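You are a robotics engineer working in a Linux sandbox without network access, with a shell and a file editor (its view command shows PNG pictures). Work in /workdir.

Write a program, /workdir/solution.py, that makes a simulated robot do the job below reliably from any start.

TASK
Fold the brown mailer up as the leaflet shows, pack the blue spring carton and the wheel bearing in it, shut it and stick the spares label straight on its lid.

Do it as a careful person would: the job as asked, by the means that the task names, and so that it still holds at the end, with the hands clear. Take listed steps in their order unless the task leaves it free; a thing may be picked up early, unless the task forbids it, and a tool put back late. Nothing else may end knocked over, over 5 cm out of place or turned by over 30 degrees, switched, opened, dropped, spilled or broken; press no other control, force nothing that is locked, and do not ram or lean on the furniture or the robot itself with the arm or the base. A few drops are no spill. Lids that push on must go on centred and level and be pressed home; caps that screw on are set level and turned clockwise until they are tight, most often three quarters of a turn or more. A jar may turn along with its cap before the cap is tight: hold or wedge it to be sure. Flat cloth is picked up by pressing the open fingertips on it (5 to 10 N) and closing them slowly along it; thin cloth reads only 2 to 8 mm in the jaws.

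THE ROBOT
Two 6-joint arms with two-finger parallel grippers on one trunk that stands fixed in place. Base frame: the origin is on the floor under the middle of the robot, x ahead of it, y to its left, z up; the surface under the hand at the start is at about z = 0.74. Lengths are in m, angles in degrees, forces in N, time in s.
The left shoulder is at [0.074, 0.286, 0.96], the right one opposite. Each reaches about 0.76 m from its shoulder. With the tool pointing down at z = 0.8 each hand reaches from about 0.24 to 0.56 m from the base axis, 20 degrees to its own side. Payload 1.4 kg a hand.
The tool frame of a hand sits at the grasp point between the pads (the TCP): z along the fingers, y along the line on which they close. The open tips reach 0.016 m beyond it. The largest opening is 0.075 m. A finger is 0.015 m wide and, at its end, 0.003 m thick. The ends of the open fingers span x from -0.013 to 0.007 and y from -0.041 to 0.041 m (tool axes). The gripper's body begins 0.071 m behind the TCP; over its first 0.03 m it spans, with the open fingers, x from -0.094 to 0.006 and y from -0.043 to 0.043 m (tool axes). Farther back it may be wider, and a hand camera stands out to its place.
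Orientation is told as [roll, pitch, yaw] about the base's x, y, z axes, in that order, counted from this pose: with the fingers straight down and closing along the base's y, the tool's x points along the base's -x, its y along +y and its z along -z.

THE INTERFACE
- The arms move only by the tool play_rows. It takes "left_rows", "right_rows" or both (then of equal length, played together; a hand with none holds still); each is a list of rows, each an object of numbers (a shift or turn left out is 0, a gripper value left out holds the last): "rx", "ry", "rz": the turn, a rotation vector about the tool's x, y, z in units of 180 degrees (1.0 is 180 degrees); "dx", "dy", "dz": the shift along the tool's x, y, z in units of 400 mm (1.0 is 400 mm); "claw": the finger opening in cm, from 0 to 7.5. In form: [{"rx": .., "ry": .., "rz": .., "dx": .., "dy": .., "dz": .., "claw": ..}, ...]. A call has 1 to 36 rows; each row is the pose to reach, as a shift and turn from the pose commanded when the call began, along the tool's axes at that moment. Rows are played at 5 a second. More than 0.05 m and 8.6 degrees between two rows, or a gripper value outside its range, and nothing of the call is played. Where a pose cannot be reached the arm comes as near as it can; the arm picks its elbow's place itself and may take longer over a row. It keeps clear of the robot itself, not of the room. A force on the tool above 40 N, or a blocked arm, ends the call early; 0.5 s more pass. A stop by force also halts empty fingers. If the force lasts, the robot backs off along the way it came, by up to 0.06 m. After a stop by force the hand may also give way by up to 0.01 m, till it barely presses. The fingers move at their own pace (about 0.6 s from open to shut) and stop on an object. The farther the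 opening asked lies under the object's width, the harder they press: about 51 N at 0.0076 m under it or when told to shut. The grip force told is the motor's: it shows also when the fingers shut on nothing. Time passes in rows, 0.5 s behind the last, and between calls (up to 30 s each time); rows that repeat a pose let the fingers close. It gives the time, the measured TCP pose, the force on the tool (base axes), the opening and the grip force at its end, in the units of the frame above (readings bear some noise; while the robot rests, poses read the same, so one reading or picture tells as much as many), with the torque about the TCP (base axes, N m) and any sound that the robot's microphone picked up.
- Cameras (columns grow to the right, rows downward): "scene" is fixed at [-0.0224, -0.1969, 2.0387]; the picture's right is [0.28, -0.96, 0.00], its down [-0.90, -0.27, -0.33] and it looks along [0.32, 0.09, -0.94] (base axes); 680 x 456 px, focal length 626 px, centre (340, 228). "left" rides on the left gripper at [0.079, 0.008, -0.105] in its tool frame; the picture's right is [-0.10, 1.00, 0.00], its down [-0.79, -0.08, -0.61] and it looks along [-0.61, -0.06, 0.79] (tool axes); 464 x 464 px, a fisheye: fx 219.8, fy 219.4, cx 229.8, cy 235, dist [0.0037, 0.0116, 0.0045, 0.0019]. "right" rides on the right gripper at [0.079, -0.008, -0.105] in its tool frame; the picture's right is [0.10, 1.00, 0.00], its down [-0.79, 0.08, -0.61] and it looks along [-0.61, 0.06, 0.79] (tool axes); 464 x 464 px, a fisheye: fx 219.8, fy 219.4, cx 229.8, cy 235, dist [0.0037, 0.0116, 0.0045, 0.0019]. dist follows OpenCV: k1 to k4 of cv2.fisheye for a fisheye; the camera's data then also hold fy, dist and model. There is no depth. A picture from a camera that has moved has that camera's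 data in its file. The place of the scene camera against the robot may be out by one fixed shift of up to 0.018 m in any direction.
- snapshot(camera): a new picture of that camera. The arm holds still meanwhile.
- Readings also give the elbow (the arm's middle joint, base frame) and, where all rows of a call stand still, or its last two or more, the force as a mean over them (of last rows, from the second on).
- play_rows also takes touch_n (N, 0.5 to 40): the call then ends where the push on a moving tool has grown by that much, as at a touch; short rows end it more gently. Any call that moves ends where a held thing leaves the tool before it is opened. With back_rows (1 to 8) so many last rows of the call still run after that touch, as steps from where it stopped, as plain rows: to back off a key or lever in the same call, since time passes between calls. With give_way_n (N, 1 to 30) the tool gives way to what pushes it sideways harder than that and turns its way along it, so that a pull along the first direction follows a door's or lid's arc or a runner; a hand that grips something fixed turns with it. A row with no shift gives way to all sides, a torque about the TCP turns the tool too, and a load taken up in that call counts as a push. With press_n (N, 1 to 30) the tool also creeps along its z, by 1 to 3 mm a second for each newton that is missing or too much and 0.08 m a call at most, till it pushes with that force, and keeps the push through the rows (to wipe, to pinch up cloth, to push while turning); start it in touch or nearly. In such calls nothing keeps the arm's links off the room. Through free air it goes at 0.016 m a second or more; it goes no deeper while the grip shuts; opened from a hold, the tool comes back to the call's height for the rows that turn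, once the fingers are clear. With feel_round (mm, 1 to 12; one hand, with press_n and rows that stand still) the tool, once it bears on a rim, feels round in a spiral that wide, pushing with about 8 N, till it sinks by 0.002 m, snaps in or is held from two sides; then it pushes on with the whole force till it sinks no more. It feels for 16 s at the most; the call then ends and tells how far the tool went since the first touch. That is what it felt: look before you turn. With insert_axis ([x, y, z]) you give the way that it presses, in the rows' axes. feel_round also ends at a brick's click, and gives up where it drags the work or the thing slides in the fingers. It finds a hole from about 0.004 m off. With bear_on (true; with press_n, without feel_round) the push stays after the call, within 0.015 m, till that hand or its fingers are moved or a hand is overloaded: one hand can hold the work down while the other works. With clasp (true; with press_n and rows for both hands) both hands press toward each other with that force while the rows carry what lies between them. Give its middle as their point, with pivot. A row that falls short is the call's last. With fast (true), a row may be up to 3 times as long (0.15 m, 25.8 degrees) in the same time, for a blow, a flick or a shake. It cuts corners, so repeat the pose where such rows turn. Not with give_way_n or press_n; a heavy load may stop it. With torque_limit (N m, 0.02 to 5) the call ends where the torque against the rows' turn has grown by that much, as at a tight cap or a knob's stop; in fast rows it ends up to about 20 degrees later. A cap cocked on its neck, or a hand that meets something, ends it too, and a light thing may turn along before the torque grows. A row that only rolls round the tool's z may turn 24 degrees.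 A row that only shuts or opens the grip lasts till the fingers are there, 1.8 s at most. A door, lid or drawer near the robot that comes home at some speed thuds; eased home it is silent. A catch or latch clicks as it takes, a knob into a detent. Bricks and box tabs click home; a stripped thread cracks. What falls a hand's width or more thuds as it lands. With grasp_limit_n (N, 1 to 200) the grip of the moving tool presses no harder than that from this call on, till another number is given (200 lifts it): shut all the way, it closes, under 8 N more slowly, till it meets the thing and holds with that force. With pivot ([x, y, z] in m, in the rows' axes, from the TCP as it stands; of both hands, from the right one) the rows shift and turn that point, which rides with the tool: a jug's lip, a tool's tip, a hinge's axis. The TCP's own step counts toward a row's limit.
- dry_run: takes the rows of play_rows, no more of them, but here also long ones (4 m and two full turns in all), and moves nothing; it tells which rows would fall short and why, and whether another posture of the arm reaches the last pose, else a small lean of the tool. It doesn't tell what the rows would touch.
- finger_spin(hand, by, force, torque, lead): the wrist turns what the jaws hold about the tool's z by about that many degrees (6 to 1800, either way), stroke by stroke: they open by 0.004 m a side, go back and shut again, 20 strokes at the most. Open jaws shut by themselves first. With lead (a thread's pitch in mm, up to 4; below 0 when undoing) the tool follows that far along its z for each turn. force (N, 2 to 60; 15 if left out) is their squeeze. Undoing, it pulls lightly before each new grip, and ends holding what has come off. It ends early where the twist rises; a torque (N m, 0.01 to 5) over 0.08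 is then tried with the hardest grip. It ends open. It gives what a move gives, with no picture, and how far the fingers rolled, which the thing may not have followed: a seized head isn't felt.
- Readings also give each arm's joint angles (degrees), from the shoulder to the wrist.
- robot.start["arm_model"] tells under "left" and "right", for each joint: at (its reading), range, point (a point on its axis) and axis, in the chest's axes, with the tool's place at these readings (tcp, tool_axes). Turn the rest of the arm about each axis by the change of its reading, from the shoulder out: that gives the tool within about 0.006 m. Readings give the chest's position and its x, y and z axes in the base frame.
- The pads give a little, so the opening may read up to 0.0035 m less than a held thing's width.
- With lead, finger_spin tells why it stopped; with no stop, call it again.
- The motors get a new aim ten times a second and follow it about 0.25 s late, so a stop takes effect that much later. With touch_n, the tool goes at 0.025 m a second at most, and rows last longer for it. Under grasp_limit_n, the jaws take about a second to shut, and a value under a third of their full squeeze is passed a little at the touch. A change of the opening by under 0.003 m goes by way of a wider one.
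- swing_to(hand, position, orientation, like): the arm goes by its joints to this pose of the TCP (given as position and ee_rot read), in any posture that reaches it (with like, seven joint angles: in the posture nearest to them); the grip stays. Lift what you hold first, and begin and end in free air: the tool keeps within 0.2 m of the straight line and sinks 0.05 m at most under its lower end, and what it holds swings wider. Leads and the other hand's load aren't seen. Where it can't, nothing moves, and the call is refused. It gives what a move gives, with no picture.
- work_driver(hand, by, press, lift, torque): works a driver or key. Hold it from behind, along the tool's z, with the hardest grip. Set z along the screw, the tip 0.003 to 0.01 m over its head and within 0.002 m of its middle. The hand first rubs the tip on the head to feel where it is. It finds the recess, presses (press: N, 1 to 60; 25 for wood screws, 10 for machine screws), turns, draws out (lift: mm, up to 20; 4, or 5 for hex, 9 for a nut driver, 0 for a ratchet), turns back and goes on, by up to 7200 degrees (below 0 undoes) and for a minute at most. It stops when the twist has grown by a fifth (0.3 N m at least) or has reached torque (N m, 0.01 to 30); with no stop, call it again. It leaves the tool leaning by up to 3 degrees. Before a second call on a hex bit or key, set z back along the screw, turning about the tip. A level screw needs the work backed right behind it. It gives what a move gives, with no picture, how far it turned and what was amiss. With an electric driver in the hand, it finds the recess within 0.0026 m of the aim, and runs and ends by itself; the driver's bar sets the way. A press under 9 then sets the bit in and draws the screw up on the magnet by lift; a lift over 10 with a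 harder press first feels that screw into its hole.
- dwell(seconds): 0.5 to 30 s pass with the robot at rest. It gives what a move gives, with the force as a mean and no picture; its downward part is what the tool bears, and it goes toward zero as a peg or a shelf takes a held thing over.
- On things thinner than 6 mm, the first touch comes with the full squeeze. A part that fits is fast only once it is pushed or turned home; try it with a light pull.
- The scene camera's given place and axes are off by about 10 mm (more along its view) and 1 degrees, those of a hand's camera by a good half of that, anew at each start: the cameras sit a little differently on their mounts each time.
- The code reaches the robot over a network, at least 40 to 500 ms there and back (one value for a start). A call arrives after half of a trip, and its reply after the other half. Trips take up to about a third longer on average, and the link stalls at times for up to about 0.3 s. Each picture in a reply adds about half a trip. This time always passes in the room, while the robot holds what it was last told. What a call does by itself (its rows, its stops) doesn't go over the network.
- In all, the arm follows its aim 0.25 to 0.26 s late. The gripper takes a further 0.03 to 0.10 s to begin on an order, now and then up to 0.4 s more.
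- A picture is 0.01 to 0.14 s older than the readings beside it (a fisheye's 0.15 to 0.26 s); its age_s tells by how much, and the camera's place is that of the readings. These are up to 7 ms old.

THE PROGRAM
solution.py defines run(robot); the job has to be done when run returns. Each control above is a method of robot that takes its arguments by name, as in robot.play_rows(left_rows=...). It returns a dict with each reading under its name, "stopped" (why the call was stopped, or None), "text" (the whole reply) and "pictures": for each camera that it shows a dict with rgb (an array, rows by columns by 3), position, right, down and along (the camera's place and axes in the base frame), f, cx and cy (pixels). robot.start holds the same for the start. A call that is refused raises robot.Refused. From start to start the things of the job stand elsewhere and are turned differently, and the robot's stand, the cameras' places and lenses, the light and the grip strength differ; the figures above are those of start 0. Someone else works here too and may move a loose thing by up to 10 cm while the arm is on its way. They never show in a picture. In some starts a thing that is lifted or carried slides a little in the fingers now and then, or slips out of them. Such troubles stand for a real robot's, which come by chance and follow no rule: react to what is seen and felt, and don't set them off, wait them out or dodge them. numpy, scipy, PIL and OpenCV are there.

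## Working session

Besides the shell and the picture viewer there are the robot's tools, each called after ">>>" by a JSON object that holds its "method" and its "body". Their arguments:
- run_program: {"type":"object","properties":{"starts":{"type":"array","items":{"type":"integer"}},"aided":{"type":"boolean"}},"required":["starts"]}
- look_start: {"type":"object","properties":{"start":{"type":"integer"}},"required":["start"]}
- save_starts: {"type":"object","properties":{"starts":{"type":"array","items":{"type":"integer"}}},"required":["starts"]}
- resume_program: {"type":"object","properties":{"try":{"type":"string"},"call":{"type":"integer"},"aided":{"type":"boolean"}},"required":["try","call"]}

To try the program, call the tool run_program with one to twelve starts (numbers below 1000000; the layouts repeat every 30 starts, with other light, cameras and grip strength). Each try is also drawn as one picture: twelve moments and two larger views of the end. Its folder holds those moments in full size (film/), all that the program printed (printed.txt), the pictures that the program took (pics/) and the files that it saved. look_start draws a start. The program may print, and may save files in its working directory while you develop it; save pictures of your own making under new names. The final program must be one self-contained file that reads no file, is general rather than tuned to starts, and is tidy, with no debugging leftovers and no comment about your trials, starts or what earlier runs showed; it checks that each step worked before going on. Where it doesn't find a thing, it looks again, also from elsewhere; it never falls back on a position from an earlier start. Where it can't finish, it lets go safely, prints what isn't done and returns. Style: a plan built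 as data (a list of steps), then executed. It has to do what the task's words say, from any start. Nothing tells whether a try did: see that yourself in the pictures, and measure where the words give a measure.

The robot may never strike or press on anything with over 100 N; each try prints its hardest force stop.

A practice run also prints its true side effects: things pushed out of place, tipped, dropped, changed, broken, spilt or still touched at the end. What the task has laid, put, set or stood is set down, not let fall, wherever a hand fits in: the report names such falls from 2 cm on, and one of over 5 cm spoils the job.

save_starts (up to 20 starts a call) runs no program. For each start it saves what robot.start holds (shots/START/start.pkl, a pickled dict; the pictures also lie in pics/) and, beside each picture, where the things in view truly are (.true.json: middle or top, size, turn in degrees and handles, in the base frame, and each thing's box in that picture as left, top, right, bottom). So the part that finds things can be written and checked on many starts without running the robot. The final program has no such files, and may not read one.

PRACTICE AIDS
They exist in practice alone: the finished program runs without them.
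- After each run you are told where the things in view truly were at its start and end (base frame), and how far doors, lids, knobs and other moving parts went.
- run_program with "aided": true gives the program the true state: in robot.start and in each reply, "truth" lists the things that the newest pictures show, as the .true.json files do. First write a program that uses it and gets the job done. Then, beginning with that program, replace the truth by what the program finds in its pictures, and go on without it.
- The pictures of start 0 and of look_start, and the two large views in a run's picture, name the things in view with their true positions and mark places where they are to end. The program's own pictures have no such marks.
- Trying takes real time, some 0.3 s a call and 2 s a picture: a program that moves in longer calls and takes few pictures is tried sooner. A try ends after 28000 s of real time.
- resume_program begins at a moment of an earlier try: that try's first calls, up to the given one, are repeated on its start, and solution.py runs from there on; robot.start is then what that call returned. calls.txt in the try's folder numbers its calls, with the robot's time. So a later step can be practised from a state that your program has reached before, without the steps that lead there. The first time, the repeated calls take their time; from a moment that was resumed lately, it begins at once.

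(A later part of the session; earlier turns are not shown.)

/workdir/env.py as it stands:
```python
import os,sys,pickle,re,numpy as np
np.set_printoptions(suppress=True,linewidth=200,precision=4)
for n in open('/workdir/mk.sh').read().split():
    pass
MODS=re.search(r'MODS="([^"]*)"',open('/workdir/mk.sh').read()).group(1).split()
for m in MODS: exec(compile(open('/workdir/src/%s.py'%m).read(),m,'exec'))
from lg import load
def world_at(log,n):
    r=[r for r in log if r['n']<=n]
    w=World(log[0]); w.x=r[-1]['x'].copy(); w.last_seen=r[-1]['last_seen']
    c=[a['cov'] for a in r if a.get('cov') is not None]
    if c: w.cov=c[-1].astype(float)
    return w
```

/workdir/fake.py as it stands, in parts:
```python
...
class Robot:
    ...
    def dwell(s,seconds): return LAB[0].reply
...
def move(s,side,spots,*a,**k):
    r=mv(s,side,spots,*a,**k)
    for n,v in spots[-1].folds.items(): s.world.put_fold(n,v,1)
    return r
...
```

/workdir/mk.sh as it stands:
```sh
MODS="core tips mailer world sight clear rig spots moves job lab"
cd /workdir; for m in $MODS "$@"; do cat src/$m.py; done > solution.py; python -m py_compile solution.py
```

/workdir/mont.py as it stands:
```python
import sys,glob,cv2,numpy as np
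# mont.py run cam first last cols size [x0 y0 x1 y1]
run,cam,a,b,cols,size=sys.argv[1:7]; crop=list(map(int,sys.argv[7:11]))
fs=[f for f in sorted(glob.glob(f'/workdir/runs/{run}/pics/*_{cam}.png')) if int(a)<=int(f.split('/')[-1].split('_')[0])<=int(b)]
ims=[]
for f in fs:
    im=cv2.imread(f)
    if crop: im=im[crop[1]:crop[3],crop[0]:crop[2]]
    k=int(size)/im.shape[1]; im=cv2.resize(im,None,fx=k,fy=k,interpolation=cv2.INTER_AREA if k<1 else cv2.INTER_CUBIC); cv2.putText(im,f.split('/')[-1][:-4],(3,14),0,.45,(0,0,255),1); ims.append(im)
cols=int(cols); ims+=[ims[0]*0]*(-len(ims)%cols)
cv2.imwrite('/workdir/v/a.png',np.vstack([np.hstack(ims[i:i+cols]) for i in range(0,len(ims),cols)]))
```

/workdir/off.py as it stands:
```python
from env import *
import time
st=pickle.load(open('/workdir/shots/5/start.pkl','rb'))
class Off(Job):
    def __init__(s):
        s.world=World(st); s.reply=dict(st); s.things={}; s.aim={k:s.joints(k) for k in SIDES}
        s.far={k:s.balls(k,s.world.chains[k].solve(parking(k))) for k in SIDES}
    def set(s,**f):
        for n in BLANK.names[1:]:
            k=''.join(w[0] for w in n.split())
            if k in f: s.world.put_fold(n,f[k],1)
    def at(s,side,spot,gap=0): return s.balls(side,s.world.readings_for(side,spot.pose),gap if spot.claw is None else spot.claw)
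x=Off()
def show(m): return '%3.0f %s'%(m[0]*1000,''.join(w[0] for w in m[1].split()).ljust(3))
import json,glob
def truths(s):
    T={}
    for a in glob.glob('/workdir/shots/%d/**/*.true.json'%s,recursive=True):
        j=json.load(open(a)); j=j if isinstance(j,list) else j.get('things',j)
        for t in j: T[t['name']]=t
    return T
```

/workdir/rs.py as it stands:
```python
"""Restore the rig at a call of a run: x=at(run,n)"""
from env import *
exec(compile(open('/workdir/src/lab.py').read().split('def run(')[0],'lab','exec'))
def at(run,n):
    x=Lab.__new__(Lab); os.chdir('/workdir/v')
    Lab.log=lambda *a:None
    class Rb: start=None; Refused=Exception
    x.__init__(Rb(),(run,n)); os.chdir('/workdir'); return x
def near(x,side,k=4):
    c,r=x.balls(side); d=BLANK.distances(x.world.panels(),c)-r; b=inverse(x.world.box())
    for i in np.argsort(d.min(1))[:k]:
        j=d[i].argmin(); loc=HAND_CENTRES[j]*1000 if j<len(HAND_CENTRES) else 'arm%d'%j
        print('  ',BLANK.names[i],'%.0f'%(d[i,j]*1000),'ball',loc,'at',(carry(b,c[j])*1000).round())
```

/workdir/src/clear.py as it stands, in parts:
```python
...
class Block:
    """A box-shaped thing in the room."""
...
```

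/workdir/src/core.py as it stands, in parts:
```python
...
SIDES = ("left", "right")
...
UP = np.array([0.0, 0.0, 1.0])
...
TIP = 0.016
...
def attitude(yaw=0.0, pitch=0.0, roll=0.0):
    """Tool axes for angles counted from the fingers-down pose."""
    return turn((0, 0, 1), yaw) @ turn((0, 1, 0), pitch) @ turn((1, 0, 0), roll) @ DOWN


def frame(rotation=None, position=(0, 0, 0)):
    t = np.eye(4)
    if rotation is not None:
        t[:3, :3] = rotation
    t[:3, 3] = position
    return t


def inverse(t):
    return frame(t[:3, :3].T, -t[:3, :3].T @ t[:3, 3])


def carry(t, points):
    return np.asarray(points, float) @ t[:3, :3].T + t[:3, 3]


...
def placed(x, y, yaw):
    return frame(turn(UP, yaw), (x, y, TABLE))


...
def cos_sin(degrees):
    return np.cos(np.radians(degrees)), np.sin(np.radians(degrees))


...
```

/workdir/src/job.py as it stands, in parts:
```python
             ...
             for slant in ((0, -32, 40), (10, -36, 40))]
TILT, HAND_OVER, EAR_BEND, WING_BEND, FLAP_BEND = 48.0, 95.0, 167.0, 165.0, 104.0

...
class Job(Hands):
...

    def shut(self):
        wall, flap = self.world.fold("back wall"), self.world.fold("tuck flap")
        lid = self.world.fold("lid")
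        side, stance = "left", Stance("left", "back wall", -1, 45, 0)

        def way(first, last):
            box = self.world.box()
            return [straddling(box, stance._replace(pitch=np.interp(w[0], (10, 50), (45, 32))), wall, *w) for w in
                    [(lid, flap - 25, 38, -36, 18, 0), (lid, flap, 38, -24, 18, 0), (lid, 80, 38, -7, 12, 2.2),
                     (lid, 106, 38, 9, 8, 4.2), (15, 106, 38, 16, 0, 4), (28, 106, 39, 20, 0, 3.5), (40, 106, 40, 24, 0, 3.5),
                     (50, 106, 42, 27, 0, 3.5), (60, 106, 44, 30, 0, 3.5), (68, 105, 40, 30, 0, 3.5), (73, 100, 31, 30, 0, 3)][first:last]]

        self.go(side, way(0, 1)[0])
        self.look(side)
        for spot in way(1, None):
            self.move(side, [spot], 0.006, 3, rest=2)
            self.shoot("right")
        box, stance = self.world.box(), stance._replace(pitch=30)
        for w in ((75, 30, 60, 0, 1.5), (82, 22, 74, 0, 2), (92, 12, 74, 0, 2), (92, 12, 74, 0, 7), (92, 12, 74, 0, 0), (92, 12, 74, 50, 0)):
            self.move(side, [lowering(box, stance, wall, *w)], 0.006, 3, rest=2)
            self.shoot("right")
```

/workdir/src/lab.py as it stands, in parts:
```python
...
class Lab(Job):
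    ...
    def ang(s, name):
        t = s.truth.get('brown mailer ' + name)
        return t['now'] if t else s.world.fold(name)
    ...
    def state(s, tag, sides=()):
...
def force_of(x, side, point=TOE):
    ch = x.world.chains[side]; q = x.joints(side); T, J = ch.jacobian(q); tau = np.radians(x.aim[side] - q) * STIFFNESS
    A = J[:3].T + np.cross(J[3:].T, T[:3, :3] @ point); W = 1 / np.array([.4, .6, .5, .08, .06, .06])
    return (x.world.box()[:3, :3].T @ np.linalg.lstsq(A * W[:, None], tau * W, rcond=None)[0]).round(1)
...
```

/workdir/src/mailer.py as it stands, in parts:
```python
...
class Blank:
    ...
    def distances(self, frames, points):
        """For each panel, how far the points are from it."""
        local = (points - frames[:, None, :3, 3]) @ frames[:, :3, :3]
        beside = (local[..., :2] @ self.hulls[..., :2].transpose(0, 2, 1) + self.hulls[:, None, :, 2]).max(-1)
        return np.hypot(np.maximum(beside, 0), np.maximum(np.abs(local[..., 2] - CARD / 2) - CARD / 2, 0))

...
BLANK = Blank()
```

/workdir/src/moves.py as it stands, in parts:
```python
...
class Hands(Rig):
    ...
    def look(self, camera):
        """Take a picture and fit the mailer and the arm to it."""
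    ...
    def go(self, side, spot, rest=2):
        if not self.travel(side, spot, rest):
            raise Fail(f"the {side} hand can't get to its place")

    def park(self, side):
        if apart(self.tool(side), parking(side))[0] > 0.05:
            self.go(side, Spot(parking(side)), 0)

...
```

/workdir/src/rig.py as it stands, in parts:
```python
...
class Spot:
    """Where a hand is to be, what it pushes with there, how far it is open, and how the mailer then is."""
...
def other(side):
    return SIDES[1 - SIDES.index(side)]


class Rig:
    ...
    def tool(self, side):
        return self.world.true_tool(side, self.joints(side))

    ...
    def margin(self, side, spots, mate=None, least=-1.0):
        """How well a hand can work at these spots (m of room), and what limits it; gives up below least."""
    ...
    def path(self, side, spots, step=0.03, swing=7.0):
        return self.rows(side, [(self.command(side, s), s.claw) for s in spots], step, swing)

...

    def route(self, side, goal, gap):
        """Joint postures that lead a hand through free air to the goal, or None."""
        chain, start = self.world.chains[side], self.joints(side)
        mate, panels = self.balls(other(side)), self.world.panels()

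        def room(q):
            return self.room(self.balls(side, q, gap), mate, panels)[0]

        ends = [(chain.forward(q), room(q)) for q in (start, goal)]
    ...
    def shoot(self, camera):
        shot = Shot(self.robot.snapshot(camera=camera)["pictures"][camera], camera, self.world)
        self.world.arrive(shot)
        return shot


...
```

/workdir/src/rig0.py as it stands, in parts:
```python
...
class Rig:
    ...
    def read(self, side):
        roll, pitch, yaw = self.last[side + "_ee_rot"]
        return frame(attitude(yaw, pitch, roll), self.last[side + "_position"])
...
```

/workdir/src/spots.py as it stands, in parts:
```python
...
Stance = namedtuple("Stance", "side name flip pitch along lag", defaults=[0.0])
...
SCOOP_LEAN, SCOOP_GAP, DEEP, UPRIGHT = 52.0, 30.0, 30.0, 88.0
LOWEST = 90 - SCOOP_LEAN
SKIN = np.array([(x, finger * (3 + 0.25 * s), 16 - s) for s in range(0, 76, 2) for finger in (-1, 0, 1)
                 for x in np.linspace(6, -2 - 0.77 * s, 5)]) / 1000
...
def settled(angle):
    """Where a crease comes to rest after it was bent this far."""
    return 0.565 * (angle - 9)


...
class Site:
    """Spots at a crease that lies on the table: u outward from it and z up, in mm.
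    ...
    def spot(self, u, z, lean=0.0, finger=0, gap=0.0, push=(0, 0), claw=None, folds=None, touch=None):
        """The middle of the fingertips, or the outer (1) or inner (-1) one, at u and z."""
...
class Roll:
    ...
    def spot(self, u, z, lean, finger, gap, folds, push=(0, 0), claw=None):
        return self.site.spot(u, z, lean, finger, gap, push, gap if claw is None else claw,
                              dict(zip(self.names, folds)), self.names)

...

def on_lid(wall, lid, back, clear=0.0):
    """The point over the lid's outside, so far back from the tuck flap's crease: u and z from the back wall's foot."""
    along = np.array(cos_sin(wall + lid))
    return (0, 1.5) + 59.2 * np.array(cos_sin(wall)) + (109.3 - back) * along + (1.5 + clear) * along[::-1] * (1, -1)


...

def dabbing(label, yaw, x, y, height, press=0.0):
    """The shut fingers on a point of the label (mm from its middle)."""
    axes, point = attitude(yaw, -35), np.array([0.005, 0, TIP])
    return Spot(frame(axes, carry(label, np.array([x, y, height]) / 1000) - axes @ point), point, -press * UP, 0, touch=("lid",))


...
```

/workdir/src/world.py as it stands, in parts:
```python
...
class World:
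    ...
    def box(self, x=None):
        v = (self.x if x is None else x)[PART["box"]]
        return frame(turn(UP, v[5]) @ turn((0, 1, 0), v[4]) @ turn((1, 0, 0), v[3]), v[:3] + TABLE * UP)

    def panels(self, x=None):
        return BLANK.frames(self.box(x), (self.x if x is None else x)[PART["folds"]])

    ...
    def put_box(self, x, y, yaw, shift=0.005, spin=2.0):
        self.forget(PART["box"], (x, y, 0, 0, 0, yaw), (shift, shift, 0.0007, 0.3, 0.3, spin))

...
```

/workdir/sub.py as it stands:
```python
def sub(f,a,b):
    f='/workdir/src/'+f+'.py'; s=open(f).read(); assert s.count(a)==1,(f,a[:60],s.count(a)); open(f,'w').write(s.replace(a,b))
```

```bash
cd /workdir; cat runs/035_start5/notes.txt; python mont.py 035_start5 right 0 999 6 280; ls runs/035_start5/pics | grep -c right.png
```

```text
229 chose pack (180 -35) 14 tuck flap
231 take L[-462 -111 6]g74/0F[0 0 1] fw=86 bw=87 tf=31 lfe=90 lbe=90 low=90 lwt=81 liw=99 rfe=89 rbe=90 row=90 rwt=81 riw=98 box 429 35 -89
232 take L[-462 -112 6]g45/24F[0 0 1]
233 take L[-460 -115 65]g45/24F[0 0 -1]
233 True
234 pack L[-32 -43 77]g45/24F[-2 -2 -1]
235 look l 113 212 [0 -1 0]
236 pack L[-30 -3 20]g45/24F[1 1 1]
237 pack L[-31 -4 9]g45/24F[-2 -3 4] box 432 34 -89
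238 pack L[-31 -4 6]g54/0F[-1 -1 1]
239 pack L[-30 -43 84]g54/0F[0 1 -1]
239 chose pack (0 -35) 14 tuck flap
241 take L[-558 -122 9]g74/0F[1 0 2]
242 take L[-558 -122 9]g46/24F[0 0 0]
243 take L[-554 -125 67]g46/25F[-2 3 -3]
243 True
244 pack L[26 -44 75]g46/24F[-2 -2 -1]
245 look l 104 212 [0 0 -1]
246 pack L[27 -5 15]g46/24F[2 0 0]
247 pack L[30 -3 11]g46/24F[-2 -2 5]
248 pack L[31 -2 5]g56/0F[-1 -1 0]
249 pack L[31 -41 84]g56/0F[1 1 -1]
251 look s 172 198
251 {'centre': [0.432, 0.064, 0.752], 'yaw': -179.0, 'tilt': 0}
251 {'centre': [0.436, 0.003, 0.751], 'yaw': 1.0, 'tilt': 0}
253 look r 105 170 [-1 1 1]
254 take_ha R[49 46 193]g50/0F[0 -1 0]
255 take_ha R[49 49 195]g2/49F[0 -2 1] l=2 tf=29
256 take_ha R[49 49 194]g2/49F[0 -1 4]
257 hold_do R[49 49 193]g2/49F[-1 2 7] tf=30
258 look s 138 198
258 chose fold_wing (0 0.45 55 -95 120 180) 20 tuck flap
260 look l 100 173 [1 0 1]
261 sweep L[-121 66 121]g0/2F[-1 2 0]
262 sweep L[-66 30 122]g0/2F[-2 -1 1] llw=122 box 429 32 -87
263 sweep L[-56 45 121]g0/1F[-3 -3 0] llw=154
264 sweep L[-100 20 125]g0/2F[1 -2 -1] llw=87
265 sweep L[-114 4 166]g0/2F[0 0 -2]
267 bend_fl R[49 51 166]g2/49F[0 -2 8] l=-1 tf=97 tilt5
268 bend_fl R[48 19 181]g2/49F[0 -1 6] l=11 tf=53
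269 hold_do R[48 37 188]g2/49F[0 -1 0] l=2
270 let_go R[49 -2 219]g57/0F[0 2 0] tf=51
271 look s 147 191
274 look l 120 181 [0 1 0]
275 take_ha L[-50 37 190]g50/0F[1 -1 0]
276 take_ha L[-50 39 192]g2/50F[0 0 1]
277 take_ha L[-50 40 190]g2/50F[-1 0 5]
278 hold_do L[-50 40 189]g2/50F[0 1 6]
279 look s 133 191
279 chose fold_wing (0 0.45 68 -95 120 180) 21 tuck flap
281 look r 66 169 [-4 1 3]
282 sweep R[115 63 116]g0/38F[0 3 0]
283 sweep R[71 36 118]g0/38F[3 1 -1] rlw=124 box 424 33 -90
284 sweep R[58 49 116]g0/38F[3 -2 0] l=1 tf=53 rlw=166
285 sweep R[97 23 121]g0/38F[1 -4 2] rlw=93
286 sweep R[114 10 153]g0/39F[0 1 0]
288 hold_do L[-50 41 192]g2/50F[0 1 0]
289 let_go L[-49 -1 229]g56/0F[0 1 -1] tf=51
290 look s 125 180
290 wings
293 look l 72 107 [-1 0 0]
294 shut L[1 61 200]g48/1F[0 0 1] l=3 tf=57
296 shut L[0 54 180]g51/0F[0 2 4] l=13 tf=66
298 shut L[0 56 173]g47/1F[0 0 8] bw=89 l=16 tf=70
300 shut L[1 28 166]g39/1F[-1 -1 7] l=29 tf=60
302 shut L[1 -4 143]g41/0F[1 2 3] l=51 tf=51 box 439 33 -92
304 shut L[1 -15 130]g43/1F[0 1 2] l=61
306 shut L[1 -24 117]g45/0F[0 0 2] l=71 box 441 33 -92
308 shut L[1 -31 107]g48/0F[-1 -1 3] l=78 box 447 32 -93
310 shut L[1 -34 96]g46/0F[-1 -1 3] l=84 llw=89
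312 shut L[1 -38 92]g42/0F[0 -1 0] box 451 32 -94
314 shut L[2 -45 78]g60/0F[-2 -3 5]
316 shut L[-1 -57 63]g74/0F[-1 -2 1]
318 shut L[0 -59 65]g74/0F[-2 -4 5] l=86 tf=37 box 453 30 -94
320 shut L[0 -61 62]g74/0F[-2 -1 10] tf=29
322 shut L[1 -59 65]g74/0F[-2 -3 3] tf=31
324 shut L[-1 -60 105]g74/0F[0 -1 -2] l=62 tf=45
327 dwell l=54
328 look s 100 131
328 shut
329 look s 103 131
18
```

View /workdir/v/a.png

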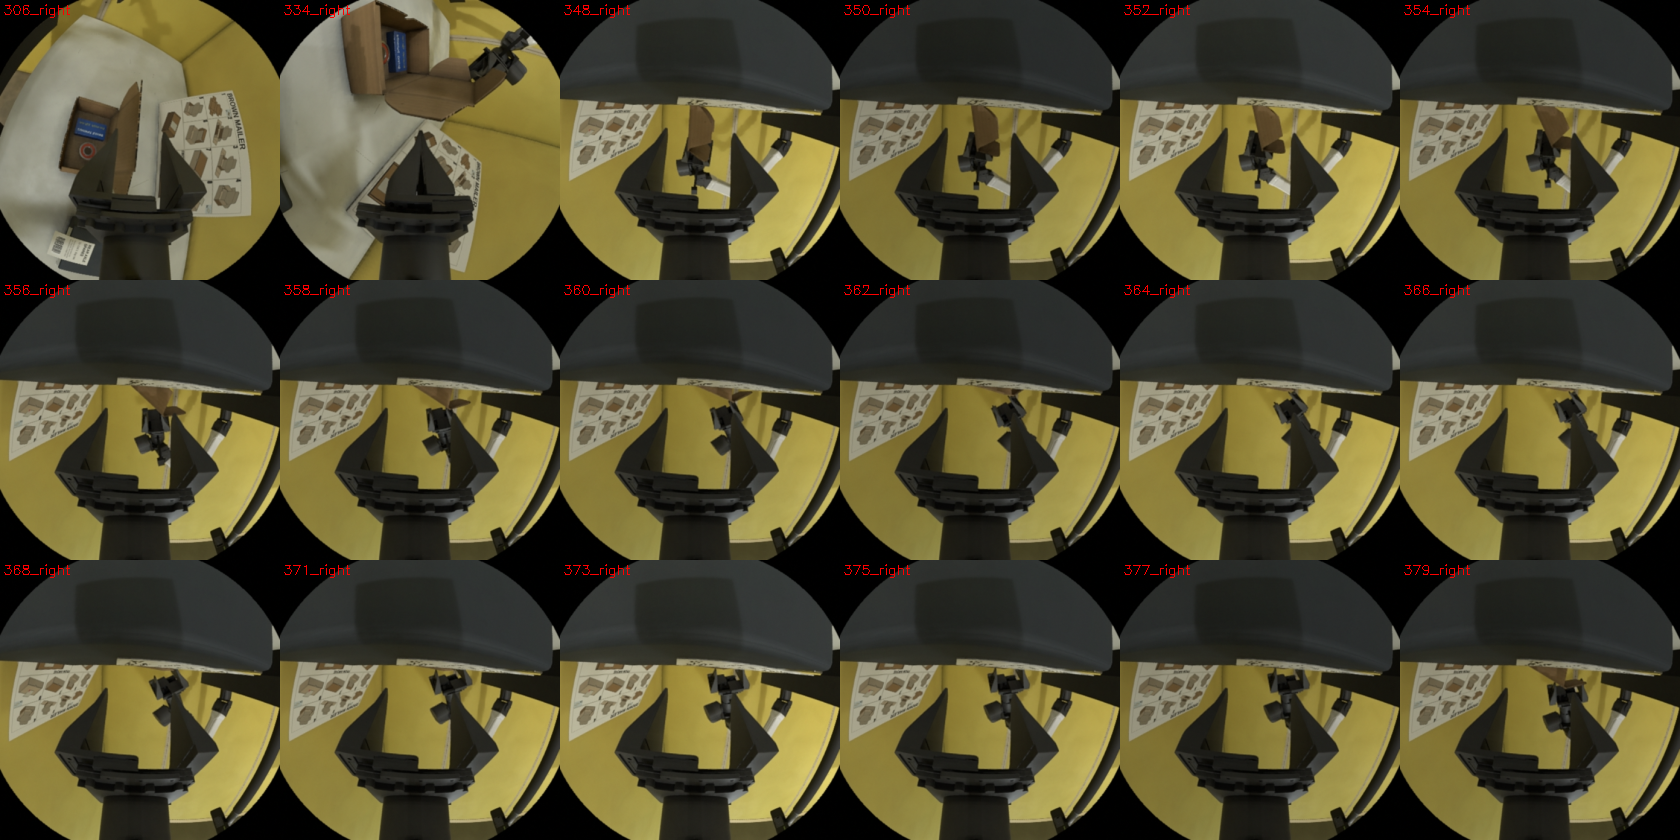

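```bash
cd /workdir
python - <<'E'
from rs import *
for n in (294,296,298,300):
    x=at('035_start5',n); print(n,[round(x.ang(k)) for k in ('back wall','lid','tuck flap')], force_of(x,'left')); near(x,'left',3)
E
python - <<'E'
import cv2,numpy as np
ims=[cv2.resize(cv2.imread('/workdir/runs/035_start5/pics/%d_right.png'%n)[160:320,170:330][::-1,::-1],None,fx=2.6,fy=2.6,interpolation=cv2.INTER_CUBIC) for n in (348,350,352,354)]
cv2.imwrite('/workdir/v/a.png',np.hstack(ims))
E
```

```text
294 [86, 3, 57] [0.7 0.3 0.1]
   tuck flap 6 ball [-1.79  1.75 14.  ] at [ -6.  36. 198.]
   left lid wing 26 ball [-39.2  -9.  -44. ] at [-73.  95. 210.]
   lid 33 ball [-1.79 -1.75 14.  ] at [ -5.  87. 195.]
296 [87, 13, 66] [ 1.   0.2 -2.4]
   tuck flap 4 ball [-1.79  1.75 14.  ] at [ -6.  27. 179.]
   lid 14 ball [-1.79  1.75 14.  ] at [ -6.  27. 179.]
   left lid wing 29 ball [-39.2   9.  -44. ] at [-74.  21. 194.]
298 [89, 16, 70] [ 1.7  1.3 -5.2]
   tuck flap 1 ball [-1.79  1.75 14.  ] at [ -6.  30. 170.]
   lid 2 ball [-1.79  1.75 14.  ] at [ -6.  30. 170.]
   left lid wing 17 ball [-39.2   9.  -44. ] at [-73.  23. 185.]
300 [89, 29, 60] [ 2.6  2.7 -6.4]
   tuck flap 1 ball [-1.79  1.75 14.  ] at [ -5.   7. 162.]
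   lid 2 ball [-1.79  1.75 14.  ] at [ -5.   7. 162.]
   left lid wing 16 ball [-39.2   9.  -44. ] at [-72.  -1. 176.]
```

View /workdir/v/a.png

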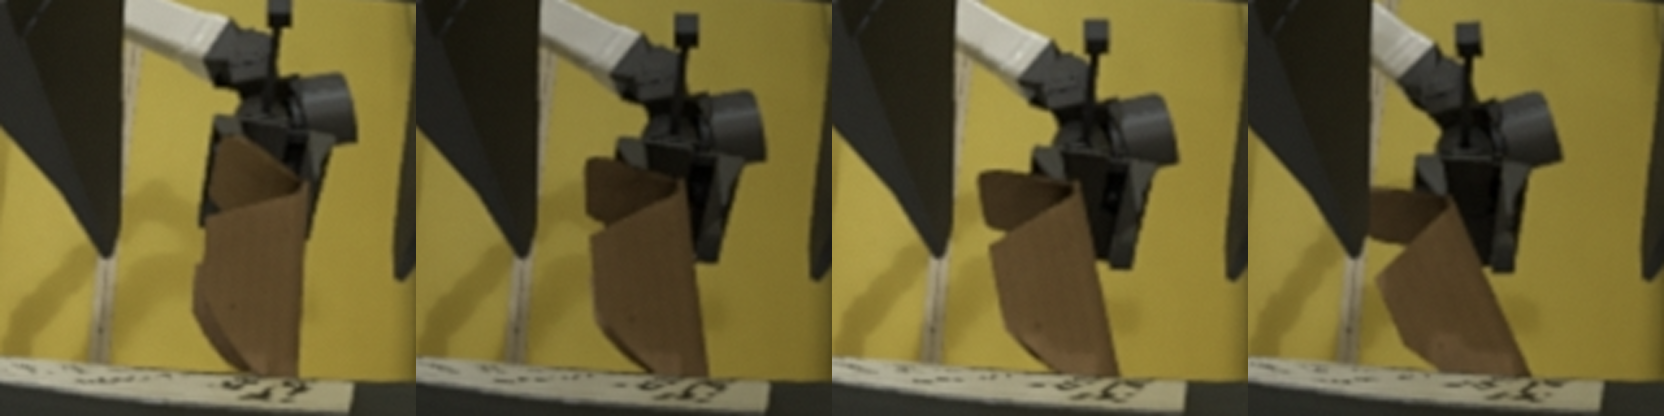

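```bash
cd /workdir; python - <<'E'
from sub import sub
s=open('src/spots.py').read()
a=s.index('def on_lid'); b=s.index('def dabbing')
s=s[:a]+'''def tucking(box, wall, lid, flap, pitch, off=0.0):
    """The open fingertips on the outside of the tuck flap, pushing as its crease and the lid's need it.

    They roll on the card from one edge of their ends to the other.
    """
    up, along, over = (np.array([0, *cos_sin(a)]) for a in (wall, wall + lid, wall + lid + flap))
    inward = np.cross((1, 0, 0), over)
    axes = attitude(90, pitch)
    edge = 6.0 if axes[:, 0] @ inward > 0 else -2.0
    depth = 42.0 + edge
    tip = (TUCK_ALONG, 56.5, 1.5) + 59.2 * up + 109.3 * along + depth * over - (1.5 + off) * inward
    bent, leaning = CREASE * max(flap - settled(FLAP_BEND), 0), CREASE * max(lid - settled(lid), 0)
    cos, sin = cos_sin(flap)
    push = bent / depth * inward + (leaning - bent * (1 + 109.3 * cos / depth)) / (109.3 * sin) * over
    point = np.array([edge / 1000, 0, TIP])
    return Spot(box @ frame(axes, tip / 1000 - axes @ point), point, box[:3, :3] @ push * (off == 0), 0.044, box,
                {"back wall": wall, "lid": lid, "tuck flap": flap}, ("tuck flap", "front wall"))


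def backing(box, stance, off=0.0, height=0.0, press=0.0):
    """The open hand behind the back wall, with its far fingertip on the table."""
    return Site(box, stance).spot(BACKING + off, height, 12, 1, 74, (0, -press), 74, touch=("back wall", "lid"))


def on_lid(box, lid, height, press=0.0):
    """The open fingertips over the front of the lid, which stands at this angle."""
    cos, sin = cos_sin(90 - lid)
    axes, point = attitude(90, -25), np.array([0.006, 0, TIP])
    tip = np.array([0, 57.5 - 88 * cos, 62.2 + 88 * sin + height]) / 1000
    return Spot(box @ frame(axes, tip - axes @ point), point, -press * UP, 0.044, box,
                {"back wall": 89, "lid": lid + 1, "tuck flap": 95}, ("lid", "tuck flap", "front wall"))


'''+s[b:]
s=s.replace('LOWEST = 90 - SCOOP_LEAN','LOWEST = 90 - SCOOP_LEAN\nFLAP_BEND, CREASE, TUCK_ALONG, BACKING = 104.0, 3.3, -15.0, 82.0')
open('src/spots.py','w').write(s)
sub('job','WING_BEND, FLAP_BEND = 48.0, 95.0, 167.0, 165.0, 104.0','WING_BEND = 48.0, 95.0, 167.0, 165.0')
E
cat > v/t3.py <<'E'
import sys; sys.path.insert(0,'/workdir')
from off import *
L,R=SIDES
x.set(fw=86,bw=87,l=0,tf=53,lfe=90,lbe=90,low=90,lwt=81,liw=99,rfe=90,rbe=90,row=90,rwt=81,riw=99,llw=90,rlw=90)
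W=[(0,51,-25,18),(0,51,-25),(26,62,-28),(41,70,-32),(46,80,-36),(48,92,-42),(52,106,-48),(62,106,-50),(71,104,-50)]
for P in [(.43,.035,-89),(.40,.035,-89),(.46,.035,-89),(.43,0,-100)]:
    b=placed(*P); x.world.put_box(*P); print(P)
    for f in (-1,1):
        for p in (-45,-35,-25,25,35,45):
            st=Stance(L,'back wall',f,p,-f*40*(1 if p*f<0 else 1)); m=x.margin(L,[backing(b,st,0,0,8),backing(b,st,15,60)])
            sp=backing(b,st); c,r=x.at(L,sp); d=(BLANK.distances(x.world.panels(),c)-r)
            if m[0]>-.01: print('  ',f,p,show(m),'tip',(carry(inverse(b)@sp.pose,(0,0,TIP))*1000).round(),'bw %.0f lid %.0f'%(d[2].min()*1000,d[3].min()*1000),(carry(inverse(b),c[d[2].argmin()])*1000).round(),
                ' '.join(show(x.margin(R,[tucking(b,88,*w)],(c,r))) for w in W))
print([(b[:3,:3].T@tucking(b,88,*w).force).round(1)[1:] for w in W])
print([(carry(inverse(b)@tucking(b,88,*w).pose,(.002,0,TIP))*1000).round()[1:] for w in W])
E
python v/t3.py
```

```text
(0.43, 0.035, -89)
   -1 25  -7 fs  tip [-44. 102.   6.] bw -4 lid -4 [-88.  66.  60.]  -7 fs   -7 fs   51 fs   48 l    44 l    40 l    34 l    29 l    25 l  
   -1 35   6 fs  tip [-43. 102.   5.] bw -3 lid -3 [-80.  67.  61.]  -7 fs   -7 fs   51 fs   48 l    44 l    40 l    34 l    29 l    25 l  
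   -1 45   5 t   tip [-43. 102.   5.] bw -5 lid -1 [-87.  65.  54.]  -7 fs   -7 fs   51 fs   48 l    44 l    40 l    34 l    29 l    25 l  
   1 -45  -7 fs  tip [-37. 103.  10.] bw -2 lid -4 [-77.  67.  64.]  -7 fs   -7 fs   40 oa   37 oa   36 oa   36 oa   34 l    29 l    25 l  
   1 -35  -7 fs  tip [-37. 103.  10.] bw -1 lid -4 [-62.  67.  57.]  -7 fs   -7 fs   19 oa   21 oa   24 oa   22 oa   23 oa   27 oa   25 l  
(0.4, 0.035, -89)
   -1 25   3 l   tip [-44. 102.   6.] bw -4 lid -4 [-88.  66.  60.]  -6 fs    7 fs   52 l    44 oa   41 t    25 t    23 t    18 t    15 t  
   -1 35   9 lbe tip [-43. 102.   5.] bw -3 lid -3 [-80.  67.  61.]  -6 fs    7 fs   52 l    48 l    41 t    25 t    23 t    18 t    15 t  
   -1 45   5 t   tip [-43. 102.   5.] bw -5 lid -1 [-87.  65.  54.]  -6 fs    7 fs   52 l    48 l    41 t    25 t    23 t    18 t    15 t  
   1 -45   2 l   tip [-37. 103.  10.] bw -2 lid -4 [-77.  67.  64.]  -6 fs    7 fs   36 oa   33 oa   37 oa   25 t    23 t    18 t    15 t  
   1 -35   2 l   tip [-37. 103.  10.] bw -1 lid -4 [-62.  67.  57.]  -6 fs    7 fs   18 oa   17 oa   20 oa   25 t    23 t    18 t    15 t  
   1 -25  -7 fs  tip [-36. 103.   9.] bw -0 lid -3 [-55.  68.  60.]  -6 fs   -8 oa   -6 oa    2 oa    2 oa    6 oa   15 oa   18 t    15 t  
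(0.46, 0.035, -89)
   -1 25  -7 fs  tip [-44. 102.   6.] bw -6 lid -9 [-90.  55.  60.]  -7 fs   -7 fs   35 fs   48 l    44 l    40 l    34 l    29 l    25 l  
   -1 35  -7 fs  tip [-43. 102.   5.] bw -4 lid -5 [-80.  66.  61.]  -7 fs   -7 fs   35 fs   48 l    44 l    40 l    34 l    29 l    25 l  
   -1 45  -7 fs  tip [-43. 102.   5.] bw -5 lid -1 [-87.  65.  54.]  -7 fs   -7 fs   35 fs   48 l    44 l    40 l    34 l    29 l    25 l  
   1 -45  -7 fs  tip [-37. 103.  10.] bw -7 lid -11 [-71.  57.  52.]  -7 fs   -7 fs   35 fs   43 oa   42 oa   40 l    34 l    29 l    25 l  
(0.43, 0, -100)
   -1 25  -7 fs  tip [-44. 102.   6.] bw 10 lid 5 [-75.  40.  67.]  -7 fs    5 fs   52 oa   47 oa   44 l    40 l    33 oa   27 oa   25 l  
   -1 35  -7 fs  tip [-43. 102.   5.] bw 4 lid 4 [-82.  46.  62.]  -7 fs    5 fs   52 l    48 l    44 l    40 l    34 l    29 l    25 l  
   -1 45  -7 fs  tip [-43. 102.   5.] bw 0 lid 2 [-88.  49.  55.]  -7 fs    5 fs   52 l    48 l    44 l    40 l    34 l    29 l    25 l  
   1 -45  -9 tf  tip [-37. 103.  10.] bw 9 lid -7 [-82.  40.  63.]  -7 fs    5 fs   35 oa   31 oa   30 oa   26 oa   18 oa   13 oa   12 oa 
[array([0., 0.]), array([-0.1,  0.1]), array([-0. , -0.6]), array([ 0.6, -1. ]), array([ 1.3, -1.3]), array([ 2.5, -1.9]), array([ 3.8, -2.2]), array([ 4. , -1.6]), array([ 4. , -1.1])]
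[array([ 43., 218.]), array([ 31., 204.]), array([-30., 167.]), array([-53., 134.]), array([-55., 116.]), array([-51., 105.]), array([-45.,  92.]), array([-50.,  74.]), array([-52.,  57.])]
```

```bash
cd /workdir; cat > v/t3.py <<'E'
import sys; sys.path.insert(0,'/workdir')
from off import *
L,R=SIDES
x.set(fw=86,bw=88,l=26,tf=62,lfe=90,lbe=90,low=90,lwt=81,liw=99,rfe=90,rbe=90,row=90,rwt=81,riw=99,llw=90,rlw=90)
W=[(0,51,-38,18),(0,51,-38),(26,62,-38),(41,70,-38),(46,80,-40),(48,92,-44),(52,106,-48),(62,106,-50),(68,104,-50)]
for P in [(.43,.035,-89),(.415,.035,-89),(.43,.07,-89),(.415,.07,-89)]:
    b=placed(*P); x.world.put_box(*P); print(P,' '.join(show(x.margin(R,[tucking(b,88,*w)])) for w in W))
    for a in (-20,10,40):
      for lean,u in ((12,82),(4,90),(-4,96)):
        o=[]
        for p in (25,33,41):
            st=Stance(L,'back wall',-1,p,-a); S=Site(b,st); sp=S.spot(u,0,lean,1 if lean>0 else -1,74,(0,-8),74,touch=('back wall','lid'))
            if lean<0: sp=S.spot(u-74,0,lean,-1,74,(0,-8),74,touch=('back wall','lid'))
            m=x.margin(L,[sp]); c,r=x.at(L,sp); d=(BLANK.distances(x.world.panels(),c)-r)
            o.append('%d: %s bw %.0f lid %.0f %s'%(p,show(m),d[2].min()*1000,d[3].min()*1000,(carry(inverse(b),c[d[2].argmin()])*1000).round()[[0,2]]))
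        print('  tip',(carry(inverse(b)@sp.pose,(0,0,TIP))*1000).round()[0],lean,' | '.join(o))
E
python v/t3.py
```

```text
(0.43, 0.035, -89)  20 fs   33 fs   53 l    50 l    46 l    41 l    34 l    29 l    27 l  
  tip -23.0 12 25:   8 fs  bw -4 lid -2 [-85.  53.] | 33:   6 low bw -6 lid -5 [-89.  43.] | 41:   4 lwt bw -7 lid -3 [-91.  52.]
  tip -23.0 4 25:   5 liw bw -5 lid -4 [-78.  59.] | 33:   1 low bw -5 lid -4 [-85.  51.] | 41:  -1 low bw -5 lid -2 [-91.  41.]
  tip -23.0 -4 25:  -1 low bw -7 lid -7 [-59.  62.] | 33:  -2 l   bw -7 lid -4 [-67.  56.] | 41:  -5 lbe bw -6 lid -1 [-74.  49.]
  tip 7.0 12 25:   2 fs  bw -6 lid -6 [-68.  61.] | 33:  -3 bw  bw -8 lid -6 [-73.  50.] | 41:  -4 low bw -10 lid -3 [-77.  38.]
  tip 7.0 4 25:  -1 lbe bw -5 lid -4 [-68.  50.] | 33:  -3 bw  bw -6 lid -4 [-73.  39.] | 41:  -4 llw bw -6 lid -2 [-77.  27.]
  tip 7.0 -4 25:  -6 bw  bw -7 lid -7 [-29.  62.] | 33:  -6 bw  bw -7 lid -6 [-37.  56.] | 41:  -5 l   bw -6 lid -5 [-44.  49.]
  tip 37.0 12 25:  -6 fs  bw -6 lid -6 [-74.  52.] | 33:  -6 bw  bw -9 lid -6 [-77.  36.] | 41:  -9 bw  bw -10 lid -3 [-79.  20.]
  tip 37.0 4 25:  -5 llw bw -5 lid -4 [-38.  50.] | 33:  -4 bw  bw -6 lid -4 [-43.  39.] | 41:  -5 bw  bw -6 lid -2 [-47.  27.]
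  tip 37.0 -4 25:  -6 bw  bw -7 lid -7 [ 1. 62.] | 33:  -6 bw  bw -7 lid -6 [-7. 56.] | 41:  -5 l   bw -6 lid -5 [-14.  49.]
(0.415, 0.035, -89)  28 fs   41 fs   53 l    50 l    44 t    36 t    34 l    29 l    27 l  
  tip -23.0 12 25:   9 low bw -4 lid -2 [-85.  53.] | 33:   6 low bw -6 lid -5 [-89.  43.] | 41:   4 lwt bw -7 lid -3 [-91.  52.]
  tip -23.0 4 25:   5 liw bw -5 lid -4 [-78.  59.] | 33:   1 low bw -5 lid -4 [-85.  51.] | 41:  -1 low bw -5 lid -2 [-91.  41.]
  tip -23.0 -4 25:  -1 low bw -7 lid -7 [-59.  62.] | 33:  -2 l   bw -7 lid -4 [-67.  56.] | 41:  -5 lbe bw -6 lid -1 [-74.  49.]
  tip 7.0 12 25:   5 lwt bw -6 lid -6 [-68.  61.] | 33:  -3 bw  bw -8 lid -6 [-73.  50.] | 41:  -4 low bw -10 lid -3 [-77.  38.]
  tip 7.0 4 25:  -1 lbe bw -5 lid -4 [-68.  50.] | 33:  -3 bw  bw -6 lid -4 [-73.  39.] | 41:  -4 llw bw -6 lid -2 [-77.  27.]
  tip 7.0 -4 25:  -6 bw  bw -7 lid -7 [-29.  62.] | 33:  -6 bw  bw -7 lid -6 [-37.  56.] | 41:  -5 l   bw -6 lid -5 [-44.  49.]
  tip 37.0 12 25:  -2 l   bw -6 lid -6 [-74.  52.] | 33:  -6 bw  bw -9 lid -6 [-77.  36.] | 41:  -9 bw  bw -10 lid -3 [-79.  20.]
  tip 37.0 4 25:  -5 llw bw -5 lid -4 [-38.  50.] | 33:  -4 bw  bw -6 lid -4 [-43.  39.] | 41:  -5 bw  bw -6 lid -2 [-47.  27.]
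  tip 37.0 -4 25:  -6 bw  bw -7 lid -7 [ 1. 62.] | 33:  -6 bw  bw -7 lid -6 [-7. 56.] | 41:  -5 l   bw -6 lid -5 [-14.  49.]
(0.43, 0.07, -89)  -4 fs    8 fs   53 l    50 l    46 l    41 l    34 l    29 l    27 l  
  tip -23.0 12 25:   9 low bw -4 lid -2 [-85.  53.] | 33:   6 low bw -6 lid -5 [-89.  43.] | 41:   4 lwt bw -7 lid -3 [-91.  52.]
  tip -23.0 4 25:   5 liw bw -5 lid -4 [-78.  59.] | 33:   1 low bw -5 lid -4 [-85.  51.] | 41:  -1 low bw -5 lid -2 [-91.  41.]
  tip -23.0 -4 25:  -1 low bw -7 lid -7 [-59.  62.] | 33:  -2 l   bw -7 lid -4 [-67.  56.] | 41:  -5 lbe bw -6 lid -1 [-74.  49.]
  tip 7.0 12 25:   5 lwt bw -6 lid -6 [-68.  61.] | 33:  -3 bw  bw -8 lid -6 [-73.  50.] | 41:  -4 low bw -10 lid -3 [-77.  38.]
  tip 7.0 4 25:  -1 lbe bw -5 lid -4 [-68.  50.] | 33:  -3 bw  bw -6 lid -4 [-73.  39.] | 41:  -4 llw bw -6 lid -2 [-77.  27.]
  tip 7.0 -4 25:  -6 bw  bw -7 lid -7 [-29.  62.] | 33:  -6 bw  bw -7 lid -6 [-37.  56.] | 41:  -5 l   bw -6 lid -5 [-44.  49.]
  tip 37.0 12 25:  -2 l   bw -6 lid -6 [-74.  52.] | 33:  -6 bw  bw -9 lid -6 [-77.  36.] | 41:  -9 bw  bw -10 lid -3 [-79.  20.]
  tip 37.0 4 25:  -5 llw bw -5 lid -4 [-38.  50.] | 33:  -4 bw  bw -6 lid -4 [-43.  39.] | 41:  -5 bw  bw -6 lid -2 [-47.  27.]
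  tip 37.0 -4 25:  -6 bw  bw -7 lid -7 [ 1. 62.] | 33:  -6 bw  bw -7 lid -6 [-7. 56.] | 41:  -5 l   bw -6 lid -5 [-14.  49.]
(0.415, 0.07, -89)   3 fs   16 fs   53 l    50 l    44 t    36 t    34 l    29 l    27 l  
  tip -23.0 12 25:   9 low bw -4 lid -2 [-85.  53.] | 33:   6 low bw -6 lid -5 [-89.  43.] | 41:   4 lwt bw -7 lid -3 [-91.  52.]
  tip -23.0 4 25:   5 liw bw -5 lid -4 [-78.  59.] | 33:   1 low bw -5 lid -4 [-85.  51.] | 41:  -1 low bw -5 lid -2 [-91.  41.]
  tip -23.0 -4 25:  -1 low bw -7 lid -7 [-59.  62.] | 33:  -2 l   bw -7 lid -4 [-67.  56.] | 41:  -5 lbe bw -6 lid -1 [-74.  49.]
  tip 7.0 12 25:   5 lwt bw -6 lid -6 [-68.  61.] | 33:  -3 bw  bw -8 lid -6 [-73.  50.] | 41:  -4 low bw -10 lid -3 [-77.  38.]
  tip 7.0 4 25:  -1 lbe bw -5 lid -4 [-68.  50.] | 33:  -3 bw  bw -6 lid -4 [-73.  39.] | 41:  -4 llw bw -6 lid -2 [-77.  27.]
  tip 7.0 -4 25:  -6 bw  bw -7 lid -7 [-29.  62.] | 33:  -6 bw  bw -7 lid -6 [-37.  56.] | 41:  -5 l   bw -6 lid -5 [-44.  49.]
  tip 37.0 12 25:  -2 l   bw -6 lid -6 [-74.  52.] | 33:  -6 bw  bw -9 lid -6 [-77.  36.] | 41:  -9 bw  bw -10 lid -3 [-79.  20.]
  tip 37.0 4 25:  -5 llw bw -5 lid -4 [-38.  50.] | 33:  -4 bw  bw -6 lid -4 [-43.  39.] | 41:  -5 bw  bw -6 lid -2 [-47.  27.]
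  tip 37.0 -4 25:  -6 bw  bw -7 lid -7 [ 1. 62.] | 33:  -6 bw  bw -7 lid -6 [-7. 56.] | 41:  -5 l   bw -6 lid -5 [-14.  49.]
```

```bash
cd /workdir; python - <<'E'
from sub import sub
sub('spots','''with its far fingertip on the table."""
    return Site(box, stance).spot(BACKING + off, height, 12, 1, 74,''','''with its fingertips on the table."""
    return Site(box, stance).spot(BACKING + off, height, -2, -1, 74,''')
sub('spots','104.0, 3.3, -15.0, 82.0','104.0, 3.3, -22.0, 26.0')
sub('rig','''    def route(self''','''    def settle(self, side, spot, tries=2):
        """Go to a spot, and make up for how far off it the hand comes to rest."""
        goal = carry(spot.pose, spot.point)
        self.move(side, [spot], 0.006, 3, 2)
        for _ in range(tries):
            miss = goal - carry(self.tool(side), spot.point)
            if np.linalg.norm(miss) > 0.002:
                spot.pose = frame(None, np.clip(miss, -0.01, 0.01)) @ spot.pose
                self.move(side, [spot], 0.006, 3, 2)
        return carry(spot.pose, spot.point) - goal

    def route(self''')
s=open('src/job.py').read()
s=s[:s.index('    def shut(self)')]+'''    def shut(self):
        stance = Stance("left", "back wall", -1, 27, -10)
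        self.go("left", backing(self.world.box(), stance, 22, 45))
        self.look("left")
        wall, lid, flap = map(self.world.fold, ("back wall", "lid", "tuck flap"))
        self.go("right", tucking(self.world.box(), wall, lid, flap, -38, 20))
        self.look("right")
        box = self.world.box()
        wall, lid, flap = map(self.world.fold, ("back wall", "lid", "tuck flap"))
        self.settle("right", tucking(box, wall, lid, flap, -38, 4))
        for w in ((lid + 5, flap + 5, -38), (16, flap + 9, -38), (26, 64, -38)):
            self.move("right", [tucking(box, 89, *w)], 0.006, 3, 2)
        self.move("left", [backing(box, stance, 12, 12), backing(box, stance, 0, 8)], 0.012, rest=1)
        self.move("left", [backing(box, stance), backing(box, stance, 0, 0, 8)], 0.005, 2.5, 2)
        for w in ((41, 72, -38), (46, 82, -40), (48, 94, -44)):
            self.move("right", [tucking(box, 90, *w)], 0.006, 3, 2)
        self.look("right")
        box = self.world.box()
        extra = self.settle("right", tucking(box, 90, 51, 106, -48))
        self.look("right")
        box = frame(None, extra) @ self.world.box()
        for w in ((58, 106, -50), (63, 105, -50), (67, 104, -50)):
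            self.move("right", [tucking(box, 90, *w)], 0.006, 3, 2)
        self.shoot("right")
        box = self.world.box()
        self.move("right", [tucking(box, 90, 66, 104, -50, 0.1), tucking(box, 90, 63, 104, -50, 22)], 0.01, rest=2)
        self.dwell(3)
        self.move("right", [on_lid(box, 66, 12)], 0.015)
        self.move("right", [on_lid(box, 66, 0), on_lid(box, 78, 0, 3), on_lid(box, 90, 0, 3)], 0.006, 3, 2)
        self.move("right", [on_lid(box, 90, 0, 7)], 0.006, 3, 2)
        self.move("right", [on_lid(box, 90, 0), on_lid(box, 90, 50)], 0.012, rest=2)
        self.move("left", [backing(box, stance), backing(box, stance, 12, 12), backing(box, stance, 22, 70)], 0.015)
'''
open('src/job.py','w').write(s)
E
cat > src/y3.py <<'E'
FAKE=False
def job(x):
    x.things['leaflet']=Block('leaflet',frame(None,(.76,.1,.84)),(.1,.32,.2))
    x.strict=1; x.held={'carton','bearing'}
    x.shut(); x.park(L); x.park(R); x.dwell(30); x.look('scene'); x.state('shut')
RESUME=lambda s:('035_start5',290)
E
sh mk.sh y3; python fake.py 5 -v | tr '\n' ';' | cut -c1-2500
```

```text
293 settle r;294 shut r;295 shut r;296 shut r;297 shut l;297 TIGHT l 1 left lid wing shut;298 shut l;299 shut r;300 shut r;301 shut r;302 settle r;303 shut r;304 shut r;305 shut r;306 shut r;307 dwell;308 shut r;309 shut r;310 shut r;311 shut r;312 shut l;315 dwell;315 shut; sim s ~ 60 calls 315;
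```

>>> {"method": "resume_program", "body": {"try": "035_start5", "call": 290, "aided": true}}

```text
start 5: the program ran to its end; ended at 858 s after 35 calls; force stops 0; side effects: none; picture: runs/036_start5/film.png
truly, at the start (base frame, m): brown mailer middle [0.385, 0.005, 0.741], turned 9.0 degrees; blue spring carton middle [0.534, 0.252, 0.749], turned 119.0 degrees; brown mailer inside top [0.384, 0.008, 0.743], turned 9.0 degrees; wheel bearing middle [0.501, 0.423, 0.748], turned -44.0 degrees; spares label middle [0.414, -0.232, 0.815], turned -107.0 degrees; brown mailer left front ear middle [0.285, -0.097, 0.741], turned to -0.0 degrees (shut 90.0, open 0.0); brown mailer left outer wall middle [0.263, -0.015, 0.741], turned to -0.0 degrees (shut 90.0, open 0.0); brown mailer left wall top middle [0.231, -0.02, 0.741], turned to -0.0 degrees (shut 90.0, open 0.0); brown mailer left inner wall middle [0.199, -0.025, 0.741], turned to -0.0 degrees (shut 90.0, open 0.0); brown mailer front wall middle [0.398, -0.08, 0.741], turned to 0.0 degrees (shut 90.0, open 0.0); brown mailer left back ear middle [0.258, 0.07, 0.741], turned to 0.0 degrees (shut 90.0, open 0.0); label feeder middle [0.45, -0.243, 0.777], turned -107.0 degrees; brown mailer back wall middle [0.371, 0.09, 0.741], turned to -0.0 degrees (shut 90.0, open 0.0); brown mailer tuck flap middle [0.345, 0.253, 0.741], turned to -0.0 degrees (shut 90.0, open 0.0); brown mailer right front ear middle [0.511, -0.061, 0.741], turned to -0.0 degrees (shut 90.0, open 0.0); brown mailer left lid wing middle [0.255, 0.157, 0.741], turned to 0.0 degrees (shut 90.0, open 0.0)
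truly, at the end (base frame, m): brown mailer middle [0.425, 0.033, 0.741], turned -89.0 degrees; blue spring carton middle [0.425, 0.064, 0.752], turned -179.0 degrees; brown mailer inside top [0.429, 0.033, 0.743], turned -89.0 degrees; wheel bearing middle [0.429, 0.002, 0.751], turned 1.0 degrees; spares label middle [0.414, -0.232, 0.815], turned -107.0 degrees; label feeder middle [0.45, -0.243, 0.777], turned -107.0 degrees; brown mailer left lid wing middle [0.465, 0.117, 0.857], turned to 87.2 degrees (shut 90.0, open 0.0); brown mailer left wall top middle [0.423, 0.123, 0.801], turned to 80.7 degrees (shut 90.0, open 0.0); brown mailer left outer wall middle [0.423, 0.127, 0.771], turned to 89.6 degrees (shut 90.0, open 0.0)
truly, parts that move: brown mailer left front ear turns from 90 (shut) to 0 (open) degrees: -0 at the start, -0 to 89.5 on the way, 89.5 at the end; brown mailer left outer wall turns from 90 (shut) to 0 (open) degrees: -0 at the start, -0 to 89.6 on the way, 89.6 at the end; brown mailer left wall top turns from 90 (shut) to 0 (open) degrees: -0 at the start, -0 to 80.7 on the way, 80.7 at the end; brown mailer left inner wall turns from 90 (shut) to 0 (open) degrees: -0 at the start, -0 to 98.5 on the way, 98.5 at the end; brown mailer front wall turns from 90 (shut) to 0 (open) degrees: 0 at the start, 0 to 86.1 on the way, 86.1 at the end; brown mailer left back ear turns from 90 (shut) to 0 (open) degrees: 0 at the start, 0 to 0 on the way, 0 at the end; brown mailer back wall turns from 90 (shut) to 0 (open) degrees: -0 at the start, -0 to 86.5 on the way, 86.5 at the end; brown mailer tuck flap turns from 90 (shut) to 0 (open) degrees: -0 at the start, -0 to 96.8 on the way, 50.6 at the end
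```

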